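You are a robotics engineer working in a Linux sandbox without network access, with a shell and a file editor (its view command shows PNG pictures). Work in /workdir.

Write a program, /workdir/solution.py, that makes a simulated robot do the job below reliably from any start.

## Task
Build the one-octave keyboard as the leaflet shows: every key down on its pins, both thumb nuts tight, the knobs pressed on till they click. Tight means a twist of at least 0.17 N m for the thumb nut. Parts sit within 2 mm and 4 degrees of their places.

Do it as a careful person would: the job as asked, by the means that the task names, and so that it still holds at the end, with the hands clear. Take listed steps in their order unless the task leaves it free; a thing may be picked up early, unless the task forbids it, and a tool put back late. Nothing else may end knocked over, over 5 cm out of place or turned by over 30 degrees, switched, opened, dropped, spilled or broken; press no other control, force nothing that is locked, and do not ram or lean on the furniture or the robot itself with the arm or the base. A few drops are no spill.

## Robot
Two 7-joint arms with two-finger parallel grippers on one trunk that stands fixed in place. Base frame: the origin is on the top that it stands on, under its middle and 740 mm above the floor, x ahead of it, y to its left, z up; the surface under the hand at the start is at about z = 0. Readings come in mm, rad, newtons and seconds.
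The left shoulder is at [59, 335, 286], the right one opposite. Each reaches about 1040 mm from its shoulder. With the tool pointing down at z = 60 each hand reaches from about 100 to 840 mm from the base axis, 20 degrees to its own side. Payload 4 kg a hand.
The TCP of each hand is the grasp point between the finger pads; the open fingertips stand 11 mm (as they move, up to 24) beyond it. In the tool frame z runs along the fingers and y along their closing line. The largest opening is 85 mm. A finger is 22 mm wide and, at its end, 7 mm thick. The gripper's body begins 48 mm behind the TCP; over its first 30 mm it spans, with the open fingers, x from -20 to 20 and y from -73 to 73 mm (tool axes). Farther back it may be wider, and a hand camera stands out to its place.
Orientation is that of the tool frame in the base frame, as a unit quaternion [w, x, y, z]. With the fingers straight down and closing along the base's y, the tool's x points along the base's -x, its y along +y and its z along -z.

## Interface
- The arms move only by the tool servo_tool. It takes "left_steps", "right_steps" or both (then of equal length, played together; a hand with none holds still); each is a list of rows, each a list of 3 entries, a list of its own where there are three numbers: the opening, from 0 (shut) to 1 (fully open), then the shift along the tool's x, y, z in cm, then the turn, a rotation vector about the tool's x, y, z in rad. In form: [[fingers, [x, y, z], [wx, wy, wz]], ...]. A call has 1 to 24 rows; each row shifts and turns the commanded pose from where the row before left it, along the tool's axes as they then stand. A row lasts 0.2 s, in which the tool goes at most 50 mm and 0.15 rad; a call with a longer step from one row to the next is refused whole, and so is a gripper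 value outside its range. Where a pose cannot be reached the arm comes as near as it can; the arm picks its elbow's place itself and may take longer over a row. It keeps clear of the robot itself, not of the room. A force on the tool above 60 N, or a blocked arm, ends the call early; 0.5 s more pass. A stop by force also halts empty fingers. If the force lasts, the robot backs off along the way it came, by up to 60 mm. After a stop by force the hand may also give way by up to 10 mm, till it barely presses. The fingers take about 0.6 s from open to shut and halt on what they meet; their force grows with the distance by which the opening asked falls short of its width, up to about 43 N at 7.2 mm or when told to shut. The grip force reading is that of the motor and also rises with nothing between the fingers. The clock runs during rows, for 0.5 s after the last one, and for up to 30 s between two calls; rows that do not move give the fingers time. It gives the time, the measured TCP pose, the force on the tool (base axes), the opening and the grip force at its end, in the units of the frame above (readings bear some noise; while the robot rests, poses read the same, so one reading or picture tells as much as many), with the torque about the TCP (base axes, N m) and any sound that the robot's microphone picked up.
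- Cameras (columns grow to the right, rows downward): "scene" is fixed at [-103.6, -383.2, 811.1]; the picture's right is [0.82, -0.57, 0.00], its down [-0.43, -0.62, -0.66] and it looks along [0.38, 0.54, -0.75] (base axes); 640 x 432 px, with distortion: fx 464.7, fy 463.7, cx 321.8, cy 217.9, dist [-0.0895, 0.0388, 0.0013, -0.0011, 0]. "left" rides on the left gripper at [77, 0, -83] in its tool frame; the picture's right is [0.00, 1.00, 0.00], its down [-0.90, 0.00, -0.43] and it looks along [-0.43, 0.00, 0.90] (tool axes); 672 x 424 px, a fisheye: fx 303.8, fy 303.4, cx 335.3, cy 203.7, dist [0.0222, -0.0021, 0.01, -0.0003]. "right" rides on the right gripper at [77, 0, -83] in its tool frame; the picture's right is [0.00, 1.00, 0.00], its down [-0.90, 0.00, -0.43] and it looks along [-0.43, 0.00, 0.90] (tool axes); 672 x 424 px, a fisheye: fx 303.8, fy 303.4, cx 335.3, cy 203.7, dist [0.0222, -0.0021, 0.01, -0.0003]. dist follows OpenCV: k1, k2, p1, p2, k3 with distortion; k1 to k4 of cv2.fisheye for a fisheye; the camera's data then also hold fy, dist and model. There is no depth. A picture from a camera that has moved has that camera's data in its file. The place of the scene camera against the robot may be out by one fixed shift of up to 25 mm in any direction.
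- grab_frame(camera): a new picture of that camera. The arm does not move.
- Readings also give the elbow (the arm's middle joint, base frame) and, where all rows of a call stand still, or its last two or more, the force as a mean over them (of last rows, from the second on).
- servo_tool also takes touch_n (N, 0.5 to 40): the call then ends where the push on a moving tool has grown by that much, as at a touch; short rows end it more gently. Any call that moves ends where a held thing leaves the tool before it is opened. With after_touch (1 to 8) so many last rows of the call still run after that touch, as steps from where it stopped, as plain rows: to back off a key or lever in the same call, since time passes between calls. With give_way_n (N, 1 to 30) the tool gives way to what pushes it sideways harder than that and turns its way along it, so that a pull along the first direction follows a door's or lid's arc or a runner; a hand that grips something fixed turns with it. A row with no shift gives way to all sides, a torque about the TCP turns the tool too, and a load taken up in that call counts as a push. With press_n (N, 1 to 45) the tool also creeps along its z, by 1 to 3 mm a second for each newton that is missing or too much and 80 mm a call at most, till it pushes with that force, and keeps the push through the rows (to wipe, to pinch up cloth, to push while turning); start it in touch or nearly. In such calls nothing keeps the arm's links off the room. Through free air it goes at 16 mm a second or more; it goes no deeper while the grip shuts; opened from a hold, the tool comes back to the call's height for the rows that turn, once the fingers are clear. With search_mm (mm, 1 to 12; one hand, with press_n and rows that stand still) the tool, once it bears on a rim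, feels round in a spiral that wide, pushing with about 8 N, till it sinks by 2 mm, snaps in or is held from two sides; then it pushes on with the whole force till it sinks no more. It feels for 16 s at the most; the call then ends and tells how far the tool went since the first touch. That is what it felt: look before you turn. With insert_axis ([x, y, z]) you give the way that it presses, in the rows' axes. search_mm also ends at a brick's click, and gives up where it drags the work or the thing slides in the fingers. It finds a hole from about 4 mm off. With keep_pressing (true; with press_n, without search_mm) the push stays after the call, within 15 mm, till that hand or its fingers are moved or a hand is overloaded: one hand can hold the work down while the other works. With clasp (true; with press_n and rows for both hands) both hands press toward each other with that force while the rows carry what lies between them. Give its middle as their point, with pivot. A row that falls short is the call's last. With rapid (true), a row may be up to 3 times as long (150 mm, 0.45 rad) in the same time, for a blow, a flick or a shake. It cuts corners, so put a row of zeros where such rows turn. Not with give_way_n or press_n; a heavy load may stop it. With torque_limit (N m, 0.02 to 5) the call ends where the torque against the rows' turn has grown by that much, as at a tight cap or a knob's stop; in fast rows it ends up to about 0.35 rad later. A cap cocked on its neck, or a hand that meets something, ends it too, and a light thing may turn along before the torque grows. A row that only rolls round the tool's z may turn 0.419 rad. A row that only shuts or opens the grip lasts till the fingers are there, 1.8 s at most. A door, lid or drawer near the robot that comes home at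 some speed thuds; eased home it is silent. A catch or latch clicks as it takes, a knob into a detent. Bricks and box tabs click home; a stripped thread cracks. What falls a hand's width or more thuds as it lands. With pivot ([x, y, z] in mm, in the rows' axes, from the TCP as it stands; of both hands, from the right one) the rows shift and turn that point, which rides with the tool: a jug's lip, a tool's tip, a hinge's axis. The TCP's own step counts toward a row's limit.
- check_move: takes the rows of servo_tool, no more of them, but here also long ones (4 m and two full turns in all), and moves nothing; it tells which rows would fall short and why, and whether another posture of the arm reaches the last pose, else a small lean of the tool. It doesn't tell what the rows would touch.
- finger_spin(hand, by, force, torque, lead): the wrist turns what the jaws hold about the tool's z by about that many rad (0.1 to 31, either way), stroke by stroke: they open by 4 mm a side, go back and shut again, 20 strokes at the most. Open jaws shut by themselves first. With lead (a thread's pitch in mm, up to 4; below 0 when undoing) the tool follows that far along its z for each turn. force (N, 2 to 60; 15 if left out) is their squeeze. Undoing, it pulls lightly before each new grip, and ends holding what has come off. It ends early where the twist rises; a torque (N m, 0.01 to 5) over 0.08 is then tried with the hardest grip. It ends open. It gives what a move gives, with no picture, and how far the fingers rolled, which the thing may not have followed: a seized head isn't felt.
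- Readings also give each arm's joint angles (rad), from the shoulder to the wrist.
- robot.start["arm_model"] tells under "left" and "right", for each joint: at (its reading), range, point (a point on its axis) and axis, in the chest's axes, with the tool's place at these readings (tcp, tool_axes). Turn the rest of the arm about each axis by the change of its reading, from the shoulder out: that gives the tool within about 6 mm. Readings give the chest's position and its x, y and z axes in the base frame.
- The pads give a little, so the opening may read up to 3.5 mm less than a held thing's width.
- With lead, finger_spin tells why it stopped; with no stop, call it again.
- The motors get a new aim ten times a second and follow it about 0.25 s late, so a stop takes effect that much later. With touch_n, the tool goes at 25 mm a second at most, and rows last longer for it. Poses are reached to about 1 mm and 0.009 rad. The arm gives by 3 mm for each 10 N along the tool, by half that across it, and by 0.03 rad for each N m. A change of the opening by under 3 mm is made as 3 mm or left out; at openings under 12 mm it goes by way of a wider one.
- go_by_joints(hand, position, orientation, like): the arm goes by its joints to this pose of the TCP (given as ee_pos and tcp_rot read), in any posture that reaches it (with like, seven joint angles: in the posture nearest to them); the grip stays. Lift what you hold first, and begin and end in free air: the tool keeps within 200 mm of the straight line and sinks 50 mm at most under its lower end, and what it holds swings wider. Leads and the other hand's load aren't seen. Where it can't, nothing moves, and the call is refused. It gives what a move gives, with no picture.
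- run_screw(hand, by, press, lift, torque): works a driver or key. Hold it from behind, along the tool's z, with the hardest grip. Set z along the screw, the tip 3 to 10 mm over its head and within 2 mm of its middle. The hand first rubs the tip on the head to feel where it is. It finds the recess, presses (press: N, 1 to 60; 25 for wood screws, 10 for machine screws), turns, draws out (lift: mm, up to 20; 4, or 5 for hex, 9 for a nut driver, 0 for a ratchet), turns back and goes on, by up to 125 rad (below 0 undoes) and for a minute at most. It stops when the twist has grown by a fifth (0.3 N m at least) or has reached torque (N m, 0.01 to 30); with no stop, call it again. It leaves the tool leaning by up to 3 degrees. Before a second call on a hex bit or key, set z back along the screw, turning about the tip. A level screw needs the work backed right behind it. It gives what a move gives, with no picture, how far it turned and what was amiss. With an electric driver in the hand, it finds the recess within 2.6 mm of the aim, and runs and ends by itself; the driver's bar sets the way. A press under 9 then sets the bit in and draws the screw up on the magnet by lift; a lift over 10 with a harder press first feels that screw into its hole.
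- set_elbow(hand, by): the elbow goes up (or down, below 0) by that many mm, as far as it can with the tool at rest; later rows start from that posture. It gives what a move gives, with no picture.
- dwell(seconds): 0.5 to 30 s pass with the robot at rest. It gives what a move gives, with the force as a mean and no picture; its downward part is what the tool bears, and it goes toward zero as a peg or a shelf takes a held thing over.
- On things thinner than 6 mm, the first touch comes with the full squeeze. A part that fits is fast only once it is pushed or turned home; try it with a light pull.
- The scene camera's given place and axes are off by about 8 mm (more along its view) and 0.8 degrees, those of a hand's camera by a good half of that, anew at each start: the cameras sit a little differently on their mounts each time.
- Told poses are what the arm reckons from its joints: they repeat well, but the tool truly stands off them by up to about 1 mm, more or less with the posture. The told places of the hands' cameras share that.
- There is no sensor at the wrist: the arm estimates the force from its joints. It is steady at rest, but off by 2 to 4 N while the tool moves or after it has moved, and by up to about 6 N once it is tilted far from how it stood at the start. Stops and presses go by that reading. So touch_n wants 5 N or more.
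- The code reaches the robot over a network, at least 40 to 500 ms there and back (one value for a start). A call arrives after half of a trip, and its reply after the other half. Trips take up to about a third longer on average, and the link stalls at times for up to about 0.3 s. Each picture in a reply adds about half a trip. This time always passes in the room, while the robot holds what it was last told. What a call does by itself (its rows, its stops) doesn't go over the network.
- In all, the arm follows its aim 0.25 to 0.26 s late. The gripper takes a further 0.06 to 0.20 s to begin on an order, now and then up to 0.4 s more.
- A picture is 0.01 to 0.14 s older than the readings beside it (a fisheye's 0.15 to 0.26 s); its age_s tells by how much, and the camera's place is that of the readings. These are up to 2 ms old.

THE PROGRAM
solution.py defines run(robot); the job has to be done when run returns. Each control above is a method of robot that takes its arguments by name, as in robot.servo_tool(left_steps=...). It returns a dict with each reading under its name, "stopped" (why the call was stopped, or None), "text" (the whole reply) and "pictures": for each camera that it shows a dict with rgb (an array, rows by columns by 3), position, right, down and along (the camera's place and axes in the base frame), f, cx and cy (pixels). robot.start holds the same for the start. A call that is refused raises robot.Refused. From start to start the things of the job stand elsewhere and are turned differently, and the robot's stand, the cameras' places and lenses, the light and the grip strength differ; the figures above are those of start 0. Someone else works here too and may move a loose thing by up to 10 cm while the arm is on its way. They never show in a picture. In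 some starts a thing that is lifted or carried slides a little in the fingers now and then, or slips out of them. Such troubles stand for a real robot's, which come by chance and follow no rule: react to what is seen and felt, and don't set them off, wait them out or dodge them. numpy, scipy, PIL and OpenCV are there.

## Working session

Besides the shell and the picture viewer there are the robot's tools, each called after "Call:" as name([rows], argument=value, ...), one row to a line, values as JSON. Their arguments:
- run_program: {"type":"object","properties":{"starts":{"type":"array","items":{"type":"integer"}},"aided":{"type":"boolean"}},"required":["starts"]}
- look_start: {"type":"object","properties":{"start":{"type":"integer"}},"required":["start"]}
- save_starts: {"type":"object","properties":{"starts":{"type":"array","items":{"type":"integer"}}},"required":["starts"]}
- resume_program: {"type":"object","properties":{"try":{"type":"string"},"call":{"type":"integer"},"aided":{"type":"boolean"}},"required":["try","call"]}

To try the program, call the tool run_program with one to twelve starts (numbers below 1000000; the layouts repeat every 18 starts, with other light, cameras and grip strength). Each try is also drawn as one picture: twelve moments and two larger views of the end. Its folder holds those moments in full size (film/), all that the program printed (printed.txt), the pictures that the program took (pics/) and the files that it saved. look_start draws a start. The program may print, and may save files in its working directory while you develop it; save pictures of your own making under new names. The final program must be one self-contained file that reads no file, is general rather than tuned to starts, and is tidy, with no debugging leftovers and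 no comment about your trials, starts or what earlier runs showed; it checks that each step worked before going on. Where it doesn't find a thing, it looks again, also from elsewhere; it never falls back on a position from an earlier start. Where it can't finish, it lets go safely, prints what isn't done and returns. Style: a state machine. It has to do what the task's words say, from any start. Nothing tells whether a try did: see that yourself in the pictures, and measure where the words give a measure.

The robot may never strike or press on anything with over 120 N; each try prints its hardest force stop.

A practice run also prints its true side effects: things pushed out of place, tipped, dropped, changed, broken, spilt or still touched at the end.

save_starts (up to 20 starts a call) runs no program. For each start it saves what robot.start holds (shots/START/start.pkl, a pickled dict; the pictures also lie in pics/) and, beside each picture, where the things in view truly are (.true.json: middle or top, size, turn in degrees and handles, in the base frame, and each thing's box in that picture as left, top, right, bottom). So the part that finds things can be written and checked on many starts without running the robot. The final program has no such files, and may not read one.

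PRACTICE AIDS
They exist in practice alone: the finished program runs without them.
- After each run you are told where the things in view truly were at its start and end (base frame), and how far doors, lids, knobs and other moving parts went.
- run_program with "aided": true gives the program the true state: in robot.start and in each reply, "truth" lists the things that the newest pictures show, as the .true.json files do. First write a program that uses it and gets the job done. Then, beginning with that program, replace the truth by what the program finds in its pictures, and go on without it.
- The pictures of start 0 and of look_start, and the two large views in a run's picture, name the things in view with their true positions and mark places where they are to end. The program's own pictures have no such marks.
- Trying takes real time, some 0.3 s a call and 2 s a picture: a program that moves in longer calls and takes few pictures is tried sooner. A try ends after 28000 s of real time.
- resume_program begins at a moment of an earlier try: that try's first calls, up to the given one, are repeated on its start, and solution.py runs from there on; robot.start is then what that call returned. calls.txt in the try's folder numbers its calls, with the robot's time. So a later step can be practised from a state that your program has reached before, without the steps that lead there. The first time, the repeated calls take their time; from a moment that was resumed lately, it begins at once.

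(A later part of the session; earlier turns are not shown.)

Call:
run_program(starts=[2,20,0,1,3,7,8,15,29], aided=true)

```text
start 2: the program ran to its end; ended at 1031 s after 586 calls; force stops 0; side effects: none; picture: runs/015_start2/film.png
truly, at the start (base frame, mm): keyboard case middle [212.0, -410.0, 30.0], turned 94.0 degrees; white piano key middle [378.0, -482.0, 8.0], turned -164.0 degrees; white piano key middle [311.0, -250.0, 8.0], turned -74.0 degrees; white piano key middle [144.0, -161.0, 8.0], turned 120.0 degrees; white piano key middle [332.0, -718.0, 8.0], turned -113.0 degrees; white piano key middle [303.0, -592.0, 8.0], turned -89.0 degrees; white piano key middle [304.0, -189.0, 8.0], turned -91.0 degrees; white piano key middle [143.0, -683.0, 8.0], turned 175.0 degrees; white piano key middle [375.0, -60.0, 8.0], turned -5.0 degrees; black piano key middle [374.0, -347.0, 14.0], turned -69.0 degrees; black piano key middle [448.0, -234.0, 14.0], turned -80.0 degrees; black piano key middle [439.0, -151.0, 14.0], turned -86.0 degrees; black piano key middle [501.0, -43.0, 14.0], turned -170.0 degrees; black piano key middle [451.0, -117.0, 14.0], turned -93.0 degrees; top panel middle [482.0, -406.0, 16.0], turned -92.0 degrees; thumb nut middle [610.0, -719.0, 7.0], turned 116.0 degrees
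truly, at the end (base frame, mm): keyboard case middle [212.0, -410.0, 30.0], turned 94.0 degrees; white piano key middle [236.0, -491.0, 25.0], turned 94.0 degrees; white piano key middle [311.0, -250.0, 8.0], turned -74.0 degrees; white piano key middle [233.0, -444.0, 25.0], turned 93.0 degrees; white piano key middle [231.0, -421.0, 25.0], turned 93.0 degrees; white piano key middle [235.0, -468.0, 25.0], turned 94.0 degrees; white piano key middle [230.0, -397.0, 25.0], turned 94.0 degrees; white piano key middle [143.0, -683.0, 8.0], turned 175.0 degrees; white piano key middle [375.0, -60.0, 8.0], turned -5.0 degrees; black piano key middle [374.0, -347.0, 14.0], turned -69.0 degrees; black piano key middle [448.0, -234.0, 14.0], turned -80.0 degrees; top panel middle [482.0, -406.0, 16.0], turned -92.0 degrees; thumb nut middle [610.0, -719.0, 7.0], turned 116.0 degrees; thumb nut middle [362.0, -643.0, 7.0], turned -78.0 degrees; orange knob middle [484.0, -590.0, 9.0], turned 134.0 degrees; orange knob middle [236.0, -654.0, 9.0], turned 161.0 degrees
white key G: set down, to be gripped anew
white key A: out of reach
white key A: out of reach
white key A: out of reach
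white key A: out of reach
white key A: out of reach
white key A: out of reach
white key A: out of reach
white key A: out of reach
white key A: out of reach
white key A: out of reach
white key A: out of reach
Not done: white key A, white key B, white key C', black key C#, black key D#, black key F#, black key G#, black key A#, panel, left thumb nut, right thumb nut, pitch knob, tone knob, level knob

start 20: the program ran to its end; ended at 1688 s after 1078 calls; force stops 0; side effects: none; picture: runs/015_start20/film.png
truly, at the start (base frame, mm): keyboard case middle [212.0, -410.0, 30.0], turned 94.0 degrees; white piano key middle [378.0, -482.0, 8.0], turned -164.0 degrees; white piano key middle [311.0, -250.0, 8.0], turned -74.0 degrees; white piano key middle [144.0, -161.0, 8.0], turned 120.0 degrees; white piano key middle [332.0, -718.0, 8.0], turned -113.0 degrees; white piano key middle [303.0, -592.0, 8.0], turned -89.0 degrees; white piano key middle [304.0, -189.0, 8.0], turned -91.0 degrees; white piano key middle [143.0, -683.0, 8.0], turned 175.0 degrees; white piano key middle [375.0, -60.0, 8.0], turned -5.0 degrees; black piano key middle [374.0, -347.0, 14.0], turned -69.0 degrees; black piano key middle [448.0, -234.0, 14.0], turned -80.0 degrees; black piano key middle [439.0, -151.0, 14.0], turned -86.0 degrees; black piano key middle [501.0, -43.0, 14.0], turned -170.0 degrees; black piano key middle [451.0, -117.0, 14.0], turned -93.0 degrees; top panel middle [482.0, -406.0, 16.0], turned -92.0 degrees; thumb nut middle [610.0, -719.0, 7.0], turned 116.0 degrees
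truly, at the end (base frame, mm): keyboard case middle [212.0, -410.0, 30.0], turned 94.0 degrees; white piano key middle [231.0, -420.0, 25.0], turned 94.0 degrees; white piano key middle [229.0, -374.0, 25.0], turned 94.0 degrees; white piano key middle [233.0, -444.0, 25.0], turned 94.0 degrees; white piano key middle [236.0, -491.0, 25.0], turned 93.0 degrees; white piano key middle [234.0, -467.0, 25.0], turned 93.0 degrees; white piano key middle [230.0, -397.0, 25.0], turned 94.0 degrees; white piano key middle [227.0, -350.0, 25.0], turned 93.0 degrees; white piano key middle [226.0, -327.0, 25.0], turned 93.0 degrees; black piano key middle [208.0, -410.0, 31.0], turned 94.0 degrees; black piano key middle [210.0, -457.0, 31.0], turned 94.0 degrees; black piano key middle [313.0, -295.0, 6.0], turned 39.0 degrees; black piano key middle [206.0, -387.0, 31.0], turned 93.0 degrees; black piano key middle [211.0, -480.0, 31.0], turned 94.0 degrees; top panel middle [482.0, -406.0, 16.0], turned -92.0 degrees; thumb nut middle [610.0, -719.0, 7.0], turned 116.0 degrees
white key C: it slipped from the fingers
white key E: it slipped from the fingers
white key G: set down, to be gripped anew
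white key C': it slipped from the fingers
white key C': set down, to be gripped anew
white key C': set down, to be gripped anew
black key C#: it slipped from the fingers
black key D#: it slipped from the fingers
black key D#: something is in the way of the fingers
black key F#: set down, to be gripped anew
black key G#: it slipped from the fingers
black key G#: set down, to be gripped anew
black key A#: out of reach
black key A#: out of reach
black key A#: out of reach
black key A#: out of reach
black key A#: out of reach
black key A#: out of reach
black key A#: out of reach
black key A#: out of reach
black key A#: out of reach
black key A#: out of reach
black key A#: out of reach
Not done: black key A#, panel, left thumb nut, right thumb nut, pitch knob, tone knob, level knob

start 0: the program ran to its end; ended at 1898 s after 1082 calls; force stops 0; side effects: none; picture: runs/015_start0/film.png
truly, at the start (base frame, mm): keyboard case middle [330.0, 80.0, 30.0], turned -90.0 degrees; white piano key middle [313.0, -132.0, 8.0], turned -95.0 degrees; white piano key middle [148.0, 150.0, 8.0], turned 83.0 degrees; white piano key middle [252.0, 407.0, 8.0], turned -103.0 degrees; white piano key middle [340.0, -255.0, 8.0], turned -88.0 degrees; white piano key middle [191.0, -133.0, 8.0], turned 8.0 degrees; white piano key middle [268.0, 335.0, 8.0], turned -95.0 degrees; white piano key middle [337.0, -195.0, 8.0], turned -87.0 degrees; white piano key middle [197.0, 259.0, 8.0], turned -117.0 degrees; black piano key middle [539.0, 406.0, 14.0], turned 96.0 degrees; black piano key middle [347.0, 256.0, 14.0], turned -118.0 degrees; black piano key middle [473.0, 219.0, 14.0], turned -109.0 degrees; black piano key middle [451.0, 325.0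, 14.0], turned -102.0 degrees; black piano key middle [397.0, 460.0, 14.0], turned -166.0 degrees; top panel middle [468.0, 55.0, 16.0], turned -94.0 degrees; thumb nut middle [436.0, -260.0, 7.0], turned 3.0 degrees
truly, at the end (base frame, mm): keyboard case middle [330.0, 80.0, 30.0], turned -90.0 degrees; white piano key middle [312.0, 163.0, 25.0], turned -90.0 degrees; white piano key middle [312.0, 45.0, 25.0], turned -90.0 degrees; white piano key middle [312.0, 21.0, 25.0], turned -90.0 degrees; white piano key middle [312.0, 92.0, 25.0], turned -90.0 degrees; white piano key middle [312.0, 139.0, 25.0], turned -90.0 degrees; white piano key middle [312.0, 68.0, 25.0], turned -90.0 degrees; white piano key middle [312.0, 115.0, 25.0], turned -90.0 degrees; white piano key middle [312.0, -2.0, 25.0], turned -90.0 degrees; black piano key middle [335.0, 57.0, 31.0], turned -90.0 degrees; black piano key middle [335.0, 151.0, 31.0], turned -90.0 degrees; black piano key middle [335.0, 33.0, 31.0], turned -90.0 degrees; black piano key middle [335.0, 127.0, 31.0], turned -90.0 degrees; black piano key middle [335.0, 80.0, 31.0], turned -90.0 degrees; top panel middle [385.0, 80.0, 41.0], turned -90.0 degrees; thumb nut middle [394.0, 176.0, 54.0], turned -89.0 degrees
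white key F: the fingers did not get it
black key C#: it slipped from the fingers
black key D#: it slipped from the fingers
black key A#: it slipped from the fingers
black key A#: set down, to be gripped anew
black key A#: not as it was seen before
black key A#: the fingers did not get it
black key A#: set down, to be gripped anew
left thumb nut: it slipped from the fingers
left thumb nut: set down, to be gripped anew
left thumb nut: set down, to be gripped anew
left thumb nut: no longer where it was
right thumb nut: no longer where it was
right thumb nut: not to be seen
right thumb nut: not to be seen
right thumb nut: not to be seen
right thumb nut: not to be seen
right thumb nut: not to be seen
right thumb nut: not to be seen
right thumb nut: not to be seen
right thumb nut: no longer where it was
right thumb nut: no longer where it was
right thumb nut: the fingers did not get it
Not done: right thumb nut, pitch knob, tone knob, level knob

start 1: the program ran to its end; ended at 1929 s after 947 calls; force stops 0; side effects: none; picture: runs/015_start1/film.png
truly, at the start (base frame, mm): keyboard case middle [330.0, 80.0, 30.0], turned -90.0 degrees; white piano key middle [388.0, -84.0, 8.0], turned 115.0 degrees; white piano key middle [160.0, 211.0, 8.0], turned 92.0 degrees; white piano key middle [159.0, 400.0, 8.0], turned -97.0 degrees; white piano key middle [269.0, -238.0, 8.0], turned -94.0 degrees; white piano key middle [148.0, -6.0, 8.0], turned -71.0 degrees; white piano key middle [317.0, 350.0, 8.0], turned -84.0 degrees; white piano key middle [180.0, -158.0, 8.0], turned -92.0 degrees; white piano key middle [232.0, 270.0, 8.0], turned -83.0 degrees; black piano key middle [591.0, 359.0, 14.0], turned -106.0 degrees; black piano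 key middle [448.0, 253.0, 14.0], turned 76.0 degrees; black piano key middle [579.0, 429.0, 14.0], turned 63.0 degrees; black piano key middle [400.0, 448.0, 14.0], turned -151.0 degrees; black piano key middle [475.0, 352.0, 14.0], turned -157.0 degrees; top panel middle [487.0, 82.0, 16.0], turned -91.0 degrees; thumb nut middle [593.0, -215.0, 7.0], turned 10.0 degrees
truly, at the end (base frame, mm): keyboard case middle [331.0, 80.0, 30.0], turned -90.0 degrees; white piano key middle [313.0, 162.0, 25.0], turned -90.0 degrees; white piano key middle [312.0, 45.0, 25.0], turned -90.0 degrees; white piano key middle [313.0, 21.0, 25.0], turned -90.0 degrees; white piano key middle [312.0, 92.0, 25.0], turned -90.0 degrees; white piano key middle [313.0, 68.0, 25.0], turned -90.0 degrees; white piano key middle [312.0, 139.0, 25.0], turned -90.0 degrees; white piano key middle [313.0, 115.0, 25.0], turned -90.0 degrees; white piano key middle [313.0, -2.0, 25.0], turned -90.0 degrees; black piano key middle [336.0, 57.0, 31.0], turned -90.0 degrees; black piano key middle [335.0, 150.0, 31.0], turned -90.0 degrees; black piano key middle [336.0, 33.0, 31.0], turned -90.0 degrees; black piano key middle [336.0, 127.0, 31.0], turned -90.0 degrees; black piano key middle [336.0, 80.0, 31.0], turned -90.0 degrees; top panel middle [386.0, 79.0, 41.0], turned -89.0 degrees; thumb nut middle [395.0, 176.0, 54.0], turned -120.0 degrees
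white key E: no longer where it was
black key F#: it slipped from the fingers
black key F#: set down, to be gripped anew
black key F#: no longer where it was
black key F#: set down, to be gripped anew
black key A#: it slipped from the fingers
black key A#: set down, to be gripped anew
black key A#: set down, to be gripped anew
black key A#: the fingers did not get it
black key A#: something is in the way of the fingers
black key A#: set down, to be gripped anew
left thumb nut: it slipped from the fingers
left thumb nut: set down, to be gripped anew
left thumb nut: set down, to be gripped anew
level knob: it slipped from the fingers
level knob: set down, to be gripped anew

start 3: the program ran to its end; ended at 480 s after 345 calls; force stops 0; side effects: none; picture: runs/015_start3/film.png
truly, at the start (base frame, mm): keyboard case middle [213.0, 114.0, 30.0], turned 5.0 degrees; white piano key middle [322.0, -126.0, 8.0], turned -94.0 degrees; white piano key middle [184.0, 351.0, 8.0], turned 162.0 degrees; white piano key middle [440.0, 463.0, 8.0], turned 54.0 degrees; white piano key middle [133.0, -221.0, 8.0], turned -110.0 degrees; white piano key middle [300.0, -13.0, 8.0], turned -89.0 degrees; white piano key middle [299.0, 305.0, 8.0], turned -94.0 degrees; white piano key middle [323.0, -205.0, 8.0], turned -67.0 degrees; white piano key middle [369.0, 255.0, 8.0], turned -85.0 degrees; black piano key middle [384.0, 62.0, 14.0], turned 3.0 degrees; black piano key middle [289.0, 397.0, 14.0], turned 120.0 degrees; black piano key middle [479.0, 245.0, 14.0], turned -37.0 degrees; black piano key middle [427.0, 322.0, 14.0], turned -102.0 degrees; black piano key middle [489.0, 389.0, 14.0], turned -92.0 degrees; top panel middle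 [480.0, 80.0, 16.0], turned -90.0 degrees; thumb nut middle [437.0, -321.0, 7.0], turned 46.0 degrees
truly, at the end (base frame, mm): keyboard case middle [213.0, 114.0, 30.0], turned 5.0 degrees; white piano key middle [133.0, 89.0, 25.0], turned 5.0 degrees; white piano key middle [184.0, 351.0, 8.0], turned 162.0 degrees; white piano key middle [440.0, 463.0, 8.0], turned 54.0 degrees; white piano key middle [91.0, -174.0, 8.0], turned -90.0 degrees; white piano key middle [156.0, 92.0, 25.0], turned 4.0 degrees; white piano key middle [299.0, 305.0, 8.0], turned -94.0 degrees; white piano key middle [180.0, 94.0, 25.0], turned 4.0 degrees; white piano key middle [369.0, 255.0, 8.0], turned -85.0 degrees; black piano key middle [384.0, 62.0, 14.0], turned 3.0 degrees; black piano key middle [289.0, 397.0, 14.0], turned 120.0 degrees; black piano key middle [479.0, 245.0, 14.0], turned -37.0 degrees; black piano key middle [427.0, 322.0, 14.0], turned -102.0 degrees; black piano key middle [489.0, 389.0, 14.0], turned -92.0 degrees; thumb nut middle [418.0, -113.0, 7.0], turned 6.0 degrees; orange knob middle [203.0, -141.0, 9.0], turned -67.0 degrees
white key F: set down, to be gripped anew
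white key F: set down, to be gripped anew
white key F: set down, to be gripped anew
white key F: set down, to be gripped anew
white key F: set down, to be gripped anew
white key F: set down, to be gripped anew
white key F: set down, to be gripped anew
white key F: set down, to be gripped anew
white key F: set down, to be gripped anew
white key F: set down, to be gripped anew
white key F: set down, to be gripped anew
Not done: white key F, white key G, white key A, white key B, white key C', black key C#, black key D#, black key F#, black key G#, black key A#, panel, left thumb nut, right thumb nut, pitch knob, tone knob, level knob

start 7: the program ran to its end; ended at 1893 s after 1046 calls; force stops 0; side effects: none; picture: runs/015_start7/film.png
truly, at the start (base frame, mm): keyboard case middle [338.0, 33.0, 30.0], turned -93.0 degrees; white piano key middle [402.0, -184.0, 8.0], turned 94.0 degrees; white piano key middle [318.0, 219.0, 8.0], turned -97.0 degrees; white piano key middle [308.0, 371.0, 8.0], turned -102.0 degrees; white piano key middle [380.0, -296.0, 8.0], turned -81.0 degrees; white piano key middle [172.0, -6.0, 8.0], turned 178.0 degrees; white piano key middle [324.0, 285.0, 8.0], turned -86.0 degrees; white piano key middle [300.0, -234.0, 8.0], turned 90.0 degrees; white piano key middle [152.0, 139.0, 8.0], turned 20.0 degrees; black piano key middle [567.0, 311.0, 14.0], turned -32.0 degrees; black piano key middle [443.0, 220.0, 14.0], turned -121.0 degrees; black piano key middle [441.0, 399.0, 14.0], turned -173.0 degrees; black piano key middle [464.0, 311.0, 14.0], turned -102.0 degrees; black piano key middle [514.0, 391.0, 14.0], turned -2.0 degrees; top panel middle [480.0, 30.0, 16.0], turned -90.0 degrees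; thumb nut middle [301.0, -143.0, 7.0], turned -60.0 degrees
truly, at the end (base frame, mm): keyboard case middle [338.0, 33.0, 30.0], turned -93.0 degrees; white piano key middle [324.0, 116.0, 25.0], turned -93.0 degrees; white piano key middle [323.0, 92.0, 25.0], turned -93.0 degrees; white piano key middle [318.0, -25.0, 25.0], turned -93.0 degrees; white piano key middle [321.0, 46.0, 25.0], turned -93.0 degrees; white piano key middle [318.0, -1.0, 25.0], turned -93.0 degrees; white piano key middle [320.0, 22.0, 25.0], turned -93.0 degrees; white piano key middle [322.0, 69.0, 25.0], turned -93.0 degrees; white piano key middle [317.0, -49.0, 25.0], turned -93.0 degrees; black piano key middle [342.0, -14.0, 31.0], turned -93.0 degrees; black piano key middle [347.0, 103.0, 31.0], turned -93.0 degrees; black piano key middle [342.0, 9.0, 31.0], turned -93.0 degrees; black piano key middle [345.0, 79.0, 31.0], turned -92.0 degrees; black piano key middle [343.0, 32.0, 31.0], turned -93.0 degrees; top panel middle [394.0, 31.0, 41.0], turned -93.0 degrees; thumb nut middle [406.0, 126.0, 54.0], turned -51.0 degrees
white key E: it slipped from the fingers
white key E: the fingers did not get it
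white key E: set down, to be gripped anew
white key E: set down, to be gripped anew
white key F: set down, to be gripped anew
white key G: it slipped from the fingers
white key B: set down, to be gripped anew
white key C': it slipped from the fingers
black key C#: it slipped from the fingers
black key G#: it slipped from the fingers
black key G#: set down, to be gripped anew
black key G#: it slipped from the fingers
right thumb nut: it slipped from the fingers
right thumb nut: set down, to be gripped anew
right thumb nut: set down, to be gripped anew
tone knob: it slipped from the fingers
level knob: it slipped from the fingers

start 8: the program ran to its end; ended at 1459 s after 736 calls; force stops 0; side effects: none; picture: runs/015_start8/film.png
truly, at the start (base frame, mm): keyboard case middle [281.0, -41.0, 30.0], turned -93.0 degrees; white piano key middle [385.0, -342.0, 8.0], turned 180.0 degrees; white piano key middle [203.0, 110.0, 8.0], turned -89.0 degrees; white piano key middle [298.0, 318.0, 8.0], turned -92.0 degrees; white piano key middle [64.0, -129.0, 8.0], turned 172.0 degrees; white piano key middle [134.0, 18.0, 8.0], turned -23.0 degrees; white piano key middle [262.0, 259.0, 8.0], turned -90.0 degrees; white piano key middle [194.0, -287.0, 8.0], turned -90.0 degrees; white piano key middle [275.0, 164.0, 8.0], turned -90.0 degrees; black piano key middle [371.0, 384.0, 14.0], turned -65.0 degrees; black piano key middle [427.0, 193.0, 14.0], turned 80.0 degrees; black piano key middle [502.0, 249.0, 14.0], turned -17.0 degrees; black piano key middle [54.0, 141.0, 14.0], turned -28.0 degrees; black piano key middle [424.0, 270.0, 14.0], turned 69.0 degrees; top panel middle [439.0, 26.0, 16.0], turned -91.0 degrees; thumb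 nut middle [212.0, -202.0, 7.0], turned -51.0 degrees
truly, at the end (base frame, mm): keyboard case middle [282.0, -41.0, 30.0], turned -93.0 degrees; white piano key middle [265.0, -28.0, 25.0], turned -93.0 degrees; white piano key middle [267.0, 19.0, 25.0], turned -93.0 degrees; white piano key middle [266.0, -4.0, 25.0], turned -93.0 degrees; white piano key middle [268.0, 43.0, 25.0], turned -93.0 degrees; white piano key middle [263.0, -51.0, 25.0], turned -93.0 degrees; white piano key middle [262.0, -75.0, 25.0], turned -93.0 degrees; white piano key middle [261.0, -98.0, 25.0], turned -93.0 degrees; white piano key middle [259.0, -122.0, 25.0], turned -93.0 degrees; black piano key middle [284.0, -88.0, 31.0], turned -94.0 degrees; black piano key middle [291.0, 30.0, 31.0], turned -93.0 degrees; black piano key middle [286.0, -65.0, 31.0], turned -93.0 degrees; black piano key middle [290.0, 6.0, 31.0], turned -93.0 degrees; black piano key middle [287.0, -41.0, 31.0], turned -93.0 degrees; top panel middle [337.0, -43.0, 41.0], turned -93.0 degrees; thumb nut middle [340.0, -140.0, 54.0], turned -81.0 degrees
white key C: it slipped from the fingers
white key F: it slipped from the fingers
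white key G: it slipped from the fingers
black key A#: it slipped from the fingers

start 15: the program ran to its end; ended at 1355 s after 751 calls; force stops 0; side effects: none; picture: runs/015_start15/film.png
truly, at the start (base frame, mm): keyboard case middle [343.0, -12.0, 30.0], turned -89.0 degrees; white piano key middle [640.0, -283.0, 8.0], turned 62.0 degrees; white piano key middle [282.0, 134.0, 8.0], turned -91.0 degrees; white piano key middle [235.0, 281.0, 8.0], turned -89.0 degrees; white piano key middle [346.0, -341.0, 8.0], turned -105.0 degrees; white piano key middle [91.0, -159.0, 8.0], turned -45.0 degrees; white piano key middle [311.0, 233.0, 8.0], turned -97.0 degrees; white piano key middle [328.0, -272.0, 8.0], turned -90.0 degrees; white piano key middle [325.0, 178.0, 8.0], turned -91.0 degrees; black piano key middle [479.0, 151.0, 14.0], turned -8.0 degrees; black piano key middle [550.0, 290.0, 14.0], turned 12.0 degrees; black piano key middle [456.0, 236.0, 14.0], turned -63.0 degrees; black piano key middle [457.0, 336.0, 14.0], turned -69.0 degrees; black piano key middle [370.0, 337.0, 14.0], turned -8.0 degrees; top panel middle [480.0, -20.0, 16.0], turned -90.0 degrees; thumb nut middle [435.0, -252.0, 7.0], turned 124.0 degrees
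truly, at the end (base frame, mm): keyboard case middle [343.0, -13.0, 30.0], turned -89.0 degrees; white piano key middle [324.0, -1.0, 25.0], turned -89.0 degrees; white piano key middle [325.0, -25.0, 25.0], turned -89.0 degrees; white piano key middle [326.0, -72.0, 25.0], turned -89.0 degrees; white piano key middle [324.0, 69.0, 25.0], turned -90.0 degrees; white piano key middle [325.0, -48.0, 25.0], turned -89.0 degrees; white piano key middle [325.0, 46.0, 25.0], turned -89.0 degrees; white piano key middle [325.0, 22.0, 25.0], turned -89.0 degrees; white piano key middle [327.0, -95.0, 25.0], turned -89.0 degrees; black piano key middle [479.0, 151.0, 14.0], turned -8.0 degrees; black piano key middle [296.0, 190.0, 6.0], turned 92.0 degrees; black piano key middle [347.0, 58.0, 31.0], turned -90.0 degrees; top panel middle [480.0, -20.0, 16.0], turned -90.0 degrees; thumb nut middle [435.0, -252.0, 7.0], turned 124.0 degrees; thumb nut middle [469.0, -177.0, 7.0], turned -72.0 degrees; orange knob middle [225.0, -13.0, 9.0], turned -17.0 degrees
white key C: it slipped from the fingers
white key C: set down, to be gripped anew
white key D: it slipped from the fingers
white key D: set down, to be gripped anew
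white key D: set down, to be gripped anew
white key A: it slipped from the fingers
white key A: set down, to be gripped anew
white key A: set down, to be gripped anew
white key C': it slipped from the fingers
black key C#: it slipped from the fingers
black key C#: set down, to be gripped anew
black key D#: the fingers did not get it
black key D#: something is in the way of the fingers
black key D#: it slipped from the fingers
black key D#: something is in the way of the fingers
black key D#: set down, to be gripped anew
black key D#: not as it was seen before
black key D#: the fingers did not get it
black key D#: something is in the way of the fingers
black key D#: set down, to be gripped anew
black key D#: not as it was seen before
black key D#: no longer where it was
Not done: black key D#, black key F#, black key G#, black key A#, panel, left thumb nut, right thumb nut, pitch knob, tone knob, level knob

start 29: the program ran to its end; ended at 1597 s after 824 calls; force stops 1, the hardest at 60 N; side effects: none; picture: runs/015_start29/film.png
truly, at the start (base frame, mm): keyboard case middle [254.0, -57.0, 30.0], turned -1.0 degrees; white piano key middle [326.0, -221.0, 8.0], turned -96.0 degrees; white piano key middle [307.0, 130.0, 8.0], turned -89.0 degrees; white piano key middle [198.0, 244.0, 8.0], turned 88.0 degrees; white piano key middle [312.0, -342.0, 8.0], turned -99.0 degrees; white piano key middle [308.0, -176.0, 8.0], turned -90.0 degrees; white piano key middle [384.0, 289.0, 8.0], turned 93.0 degrees; white piano key middle [356.0, -281.0, 8.0], turned -96.0 degrees; white piano key middle [309.0, 187.0, 8.0], turned -90.0 degrees; black piano key middle [469.0, 175.0, 14.0], turned -94.0 degrees; black piano key middle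 [183.0, 112.0, 14.0], turned 42.0 degrees; black piano key middle [341.0, 237.0, 14.0], turned -72.0 degrees; black piano key middle [588.0, 228.0, 14.0], turned 43.0 degrees; black piano key middle [416.0, 82.0, 14.0], turned -17.0 degrees; top panel middle [480.0, -20.0, 16.0], turned -90.0 degrees; thumb nut middle [285.0, 67.0, 7.0], turned 45.0 degrees
truly, at the end (base frame, mm): keyboard case middle [254.0, -57.0, 30.0], turned -1.0 degrees; white piano key middle [171.0, -74.0, 25.0], turned -1.0 degrees; white piano key middle [265.0, -76.0, 25.0], turned -1.0 degrees; white piano key middle [313.0, -76.0, 25.0], turned -1.0 degrees; white piano key middle [242.0, -76.0, 25.0], turned -1.0 degrees; white piano key middle [289.0, -76.0, 25.0], turned -1.0 degrees; white piano key middle [195.0, -75.0, 25.0], turned -1.0 degrees; white piano key middle [218.0, -74.0, 25.0], turned 0.0 degrees; white piano key middle [336.0, -76.0, 25.0], turned -1.0 degrees; black piano key middle [254.0, -52.0, 31.0], turned 0.0 degrees; black piano key middle [183.0, -51.0, 31.0], turned -1.0 degrees; black piano key middle [207.0, -52.0, 31.0], turned -1.0 degrees; black piano key middle [547.0, 255.0, 6.0], turned -106.0 degrees; black piano key middle [277.0, -53.0, 31.0], turned -1.0 degrees; top panel middle [480.0, -20.0, 16.0], turned -90.0 degrees; thumb nut middle [285.0, 67.0, 7.0], turned 45.0 degrees
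white key D: it slipped from the fingers
white key G: it slipped from the fingers
white key G: set down, to be gripped anew
white key G: not as it was seen before
white key G: set down, to be gripped anew
white key A: it slipped from the fingers
white key A: set down, to be gripped anew
white key A: no longer where it was
white key A: set down, to be gripped anew
white key A: set down, to be gripped anew
white key A: it slipped from the fingers
white key A: something is in the way of the fingers
white key A: no longer where it was
black key C#: it slipped from the fingers
black key C#: set down, to be gripped anew
black key A#: it slipped from the fingers
black key A#: something is in the way of the fingers
black key A#: something is in the way of the fingers
black key A#: the way to it was blocked
black key A#: something is in the way of the fingers
black key A#: something is in the way of the fingers
black key A#: something is in the way of the fingers
black key A#: something is in the way of the fingers
black key A#: something is in the way of the fingers
black key A#: something is in the way of the fingers
black key A#: something is in the way of the fingers
Not done: black key A#, panel, left thumb nut, right thumb nut, pitch knob, tone knob, level knob
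```

```bash
cd /workdir && wc -l src/*.py && ls runs | tail -20 && cat dev/brief.sh
```

```text
   82 src/a_geom.py
  292 src/b_vision.py
  204 src/c_models.py
   22 src/d_calib.py
  199 src/e_arm.py
  407 src/f_find.py
  241 src/g_plan.py
  546 src/h_job.py
 1993 total
013_start8
013_start9
014_start12
014_start13
014_start14
014_start16
014_start17
014_start2
014_start4
014_start5
014_start9
015_start0
015_start1
015_start15
015_start2
015_start20
015_start29
015_start3
015_start7
015_start8
#!/bin/bash
# brief.sh run [from-line] [to-line]: notes, looks and messages only
sed -n "${2:-1},${3:-99999}p" /workdir/runs/$1/log.txt | grep -E "^  >>|^!!|look v|^== (survey|search|take)|REFUSED|heard" | grep -v ">> things" | sed -e 's/^#\([0-9]*\) look v\([0-9]*\)/@v\2/' -e 's/J \[[^]]*\]//' -e 's/ real .*//' | tr -s ' ' | awk '/^@v/{printf "%s ",$0; next}{print}' | cut -c1-${W:-230}
```

```bash
cd /workdir && cat src/h_job.py | sed -n 1,290p
```

```text
# ---------------------------------------------------------------- the job

SURVEY_HEIGHT, TRAVEL_HEIGHT, CARRY_HEIGHT = 300.0, 125.0, 42.0
SURVEY_STOPS = [(290, -1.15, 0.5), (470, -0.75, 0.6), (400, -0.15, 0.5), (420, 0.45, 0.4), (300, 1.0, 0.4)]
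CLOSE_STOPS = [(1.0, 147), (2.6, 117), (4.2, 147)]
TOUCH, NUT_TORQUE, CARRY_STRIDE = 9, 0.25, 22
SLIDE_LEADS = (0.13, 0.08, 0.3, 0.03)      # for each try to fit a part, how clear a slide in the fingers has to be
MOST_SETBACKS = 10


def note(*words):
    pass


class Job:
    """The state machine: each state does its work, checks it and returns the next state."""

    def __init__(self, robot):
        self.robot = robot
        self.arms = [Arm(robot, "left"), Arm(robot, "right")]
        self.parked = set()
        self.room, self.things, self.views = Room(), [], []
        self.case = None
        self.built, self.done = CASE, []
        self.grasp = self.path = None
        self.held = self.gripped = None     # the part's pose in the tool's frame, now and when it was taken
        self.lost = None        # where a part that has to be looked for was last
        self.home = False       # whether the part was felt or heard to go home
        self.setbacks = self.surveys = self.shifts = self.tries = self.retries = 0

    # ---- helpers

    @property
    def step(self):
        return STEPS[len(self.done)]

    @property
    def arm(self):
        return self.grasp.arm

    @property
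    def ready_arms(self):
        return [arm for arm in self.arms if arm.calibrated]

    @property
    def wanted(self):
        return [step.kind for step in STEPS[len(self.done):]]

    @property
    def stage(self):
        """The steps that the case has to stand right for: first the keys, then all the rest."""
        return [step for step in STEPS[len(self.done):] if (step.kind in KEY_KINDS) == (self.step.kind in KEY_KINDS)]

    def candidates(self):
        """The things that may serve for this step. A white key of which there is one too many may be misread."""
        kinds = [thing.kind for thing in self.things]
        surplus = [thing for thing in self.things if kinds.count(thing.kind) > self.wanted.count(thing.kind)
                   and thing.kind in WHITE_KINDS and thing.merit < 1]
        if surplus and self.step.kind in WHITE_KINDS and self.step.kind not in kinds:
            min(surplus, key=lambda thing: thing.merit).kind = self.step.kind
        return [thing for thing in self.things if thing.kind is self.step.kind]

    def loose(self, but=None):
        return [(thing.kind.shape, thing.pose) for thing in self.things if thing is not but]

    def visible(self, but=None):
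        return self.loose(but) + [(self.built, self.case)]

    def obstacles(self, but=None):
        return [(TRUNK, Pose())] + ([] if self.case is None else self.visible(but) + [(PINS, self.case)])

    def setback(self, reason, state):
        print(f"{self.step.name}: {reason}")
        self.setbacks += 1
        return state if self.setbacks <= MOST_SETBACKS else self.finish

    def route(self, arm, goal, height, body=None, but=None):
        """A path that the arm can follow, or None."""
        body = hand_points(arm.opening) if body is None else body
        swing = arm.swing(goal)
        for goal_swing in (swing, swing + (2 * math.pi if swing < 2.9 else -2 * math.pi)):
            if -1.5 < goal_swing < 7.3:
                path = plan_route(arm, self.room, self.obstacles(but), goal, goal_swing, body, height)
                if arm.can_follow(path):
                    return path
        return None

    def travel(self, arm, goal, height):
        path = self.route(arm, goal, height)
        self.parked.discard(arm)
        return path is not None and arm.follow(path, rest=2)

    def park(self, arm):
        if arm not in self.parked:
            swings = sorted((0.6, 1.8, 2.9, 4.0, 5.2), key=lambda swing: abs(swing - arm.winding()))
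            goals = [arm.facing(340, 1.2, SURVEY_HEIGHT, swing) for swing in swings]
            if any(self.travel(arm, goal, height) for height in (220, 0) for goal in goals):
                if arm.flipped or arm.joints[1] < -0.1 or abs(arm.joints[2]) > 0.9:
                    arm.straighten()
            self.parked.add(arm)

    def use(self, arm):
        """Gets the other arm out of the way."""
        self.park(self.arms[arm is self.arms[0]])

    def view_closely(self, arm, point, beyond):
        """Pictures of a spot from three sides, each from as low as there is room for."""
        self.use(arm)
        if arm.gap < FULL_OPENING - 5:
            self.travel(arm, arm.within_reach(arm.tool.raised(max(0, 160 - arm.tool.p[2]))), 0)
        arm.opening, views = FULL_OPENING, []
        for swing, lowest in CLOSE_STOPS:
            yaw = arm.polar(point)[1] + arm.sign * swing
            x, y = point[:2] + beyond * vec(math.cos(yaw), math.sin(yaw))
            for z in lowest + vec(0, 40, 80, 130):
                goal = arm.within_reach(hand_pose(x, y, z, yaw))
                body = goal.raised(-12)(hand_points(FULL_OPENING))
                if strain(arm, goal) < math.inf and self.room.crowding(body, self.obstacles()) < 1:
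                    if self.travel(arm, goal, 200 if norm(goal.p - arm.tool.p) > 150 else 0):
                        views.append(arm.look())
                    break
        return views

    def back_off(self):
        self.arm.move(self.arm.within_reach(self.arm.tool.backed(LOOK_HEIGHT)))

    def over_goal(self, height):
        """The tool's pose with the held part this high over where it is going."""
        goal = self.grasp.rest or self.case @ self.grasp.seat
        return goal.raised(height) @ self.held.inv()

    def bring(self, clearance):
        """Takes the held part to this height over where it is going."""
        arm, goal = self.arm, self.over_goal(clearance)
        body = cargo_points(self.grasp.thing.kind, self.held, self.grasp.width)
        hanging = max(tool.p[2] - tool(body)[:, 2].min() for tool in (arm.tool, goal))
        height = max(CARRY_HEIGHT + hanging, goal.p[2] + 6, arm.tool.p[2] + 30)
        path = self.route(arm, goal.raised(6), height, body)
        return path is not None and arm.follow(path, stride=CARRY_STRIDE) and arm.move(goal, rest=2, touch_n=TOUCH)

    def lost_grip(self):
        return self.arm.gap < self.grasp.width - 4.5

    def mislay(self, thing, reason):
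        self.things.remove(thing)
        self.lost = thing.pose
        return self.setback(reason, self.search)

    # ---- states that find things

    def start(self):
        for arm in self.arms[::-1]:
            if arm.flipped or arm.joints[1] < -0.1 or abs(arm.joints[2]) > 1.1:
                self.park(arm)
        return self.survey

    def survey(self):
        self.views = []
        shift = (0, 0.2, -0.2)[self.surveys % 3]
        self.surveys += 1
        for arm in self.arms:
            self.use(arm)
            if arm.tool.p[2] < 200:
                self.travel(arm, arm.within_reach(arm.tool.raised(200 - arm.tool.p[2])), 0)
            arm.opening = FULL_OPENING
            for radius, azimuth, swing in SURVEY_STOPS[::arm.sign]:
                if self.travel(arm, arm.facing(radius, azimuth + shift, SURVEY_HEIGHT, swing, -0.25), SURVEY_HEIGHT):
                    self.views.append((arm, arm.look()))
        if not any(arm.calibrated or self.case is None for arm, _ in self.views):
            return self.setback("no hand could look around", self.survey)
        return self.calibrate if self.case is None else self.take_stock

    def calibrate(self):
        for self.case in TopView([view for _, view in self.views]).search(case_pattern([]), 120, 0.2)[:2]:
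            found = False
            for arm in self.arms[::-1]:
                views = self.view_closely(arm, self.case.p, 37)
                mount, case, support = calibrate(views, self.case) if len(views) > 1 else (None, None, 0)
                note(arm.side, "calibrated", support, case, mount)
                if support > 0.65:
                    arm.mount, arm.calibrated, self.case, found = mount, True, case, True
                    self.views += [(arm, view) for view in views]
            if found:
                return self.take_stock
        self.case = None
        return self.setback("the case is not to be seen", self.survey)

    def take_stock(self):
        for arm, view in self.views:
            view.camera = view.tool @ arm.mount
        top, self.views = TopView([view for arm, view in self.views if arm.calibrated]), []
        views = best_views(top.views, self.case.p) or top.views
        if merit(views, self.built, self.case) < LEAST_MERIT:
            guesses = [self.case] + top.search(case_pattern(self.done), 120, 0.2)[:3]
            fits = [fit_shape(best_views(top.views, guess.p) or views, self.built, guess, (5, 5, 0.5, 0.001, 0.001, 0.04))
                    for guess in guesses]
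            self.case = max(fits, key=lambda fit: fit.support).pose
            note("case found again", self.case, [fit.support for fit in fits])
        wanted, fallen, self.things = self.wanted, [thing for thing in self.things if thing.turns or thing.propped], []
        for thing in fallen:
            if thing.kind in wanted and refit(best_views(top.views, thing.pose.p) or views, thing, []).merit > LEAST_MERIT:
                wanted.remove(thing.kind)
                self.things.append(thing)
        self.things += find_things(top, wanted, self.visible())
        self.room = Room(top.clutter(self.visible()))
        note("things", self.things)
        if not self.candidates():
            near = self.lost or Pose(MIDDLE_OF_TABLE)
            self.lost = find_fallen(top, self.step.kind, near, 300 + 100 * self.setbacks, self.visible()).pose
            return self.setback("not to be seen", self.search)
        return self.choose

    def search(self):
        """Looks closely for a part that has fallen or been moved."""
        kind, seat = self.step.kind, self.case @ self.step.seat
        arm = min(self.ready_arms, key=lambda arm: abs(arm.polar(self.lost.p)[0] - 430) + 100 * (arm in self.parked))
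        views = self.view_closely(arm, self.lost.p, 10)
        if len(views) < 2:
            return self.survey
        if self.home and on_seat(views, kind, seat, [(self.built, self.case)]):
            return self.accept
        self.things = [refit(views, thing, self.visible(thing)) if norm(thing.pose.p - self.lost.p) < 100 else thing
                       for thing in self.things]
        self.things = [thing for thing in self.things if thing.merit > LEAST_MERIT / 2]
        found = find_fallen(TopView(views), kind, self.lost, 140, self.visible())
        note("searched", found, found.turns, found.propped)
        if found.merit < LEAST_MERIT:
            return self.survey
        self.lost, self.home, off = None, False, seat.inv() @ found.pose
        if (norm(off(kind.middle)[:2]) < 2.5 and off.p[2] < kind.caught and off.tilt < 0.15
                and (kind.round or abs(off.yaw) < 0.07) and self.grasp and self.grasp.seat and self.retries < 3):
            self.retries += 1
            self.use(self.arm)
            self.arm.opening = self.grasp.opening
            tool = self.case @ self.grasp.seat @ self.grasp.grip
            if self.travel(self.arm, tool.raised(30), TRAVEL_HEIGHT):
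                if kind is not NUT_KIND:
                    return self.press
                if self.arm.settle(tool.raised(off.p[2] + 1), touch_n=TOUCH):
                    return self.tighten
                self.back_off()
        self.things.append(found)
        return self.choose

    def shift_case(self):
        """Slides the case by its rear block, because some of its seats are out of both arms' reach."""
        self.shifts += 1
        goal = better_place(self.ready_arms, self.case, self.stage, self.room, self.loose() + [(TRUNK, Pose())])
        ways = [grasp for arm in self.ready_arms
                for grasp in grasps(arm, Thing(CASE_KIND, self.case), self.room, self.obstacles())]
        for self.grasp in sorted(ways, key=lambda way: way.cost + strain(way.arm, goal @ way.grip))[:8]:
            arm, take, put = self.arm, self.case @ self.grasp.grip, goal @ self.grasp.grip
            self.use(arm)
            arm.opening = self.grasp.opening
            path = self.route(arm, take.backed(LOOK_HEIGHT), TRAVEL_HEIGHT)
            note("shift", goal, self.grasp)
            if path and arm.can_follow(path + [take, put, put.backed(LOOK_HEIGHT)]):
                self.parked.discard(arm)
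                if arm.follow(path) and arm.settle(take.backed(25)) and arm.settle(take, touch_n=TOUCH):
                    arm.set_opening(0)
                    arm.move(put, touch_n=25)
                    self.case = self.case.nudged(self.case.twist_to(arm.tool @ self.grasp.grip.inv()) * (1, 1, 0, 0, 0, 1))
                    arm.set_opening(self.grasp.width + 5)
                self.back_off()
                return self.survey
        return self.choose

    # ---- states that fetch a part

    def cheapest(self, thing):
        ways = [grasp for arm in self.ready_arms for grasp in grasps(arm, thing, self.room, self.obstacles(thing))]
        for grasp in ways:
            grasp.cost += 0.5 * (grasp.arm in self.parked)
        return sorted(ways, key=lambda way: way.cost)

    def to_seat(self, ways):
        options = []
        for grasp in ways[:40]:
            seated = seatings(grasp, self.step.seat, self.built, self.case, self.room, self.obstacles(grasp.thing)[:-2])
            options += sorted(seated, key=lambda way: way.cost)[:2]
        return options

    def to_table(self, ways):
        options, thing = [], ways[0].thing
        spots = self.room.free_spots(self.obstacles(thing), thing.pose.p)
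        for grasp in ways:
            if len(options) < 40:
                staged = stagings(grasp, spots, self.room, self.obstacles(thing))
```

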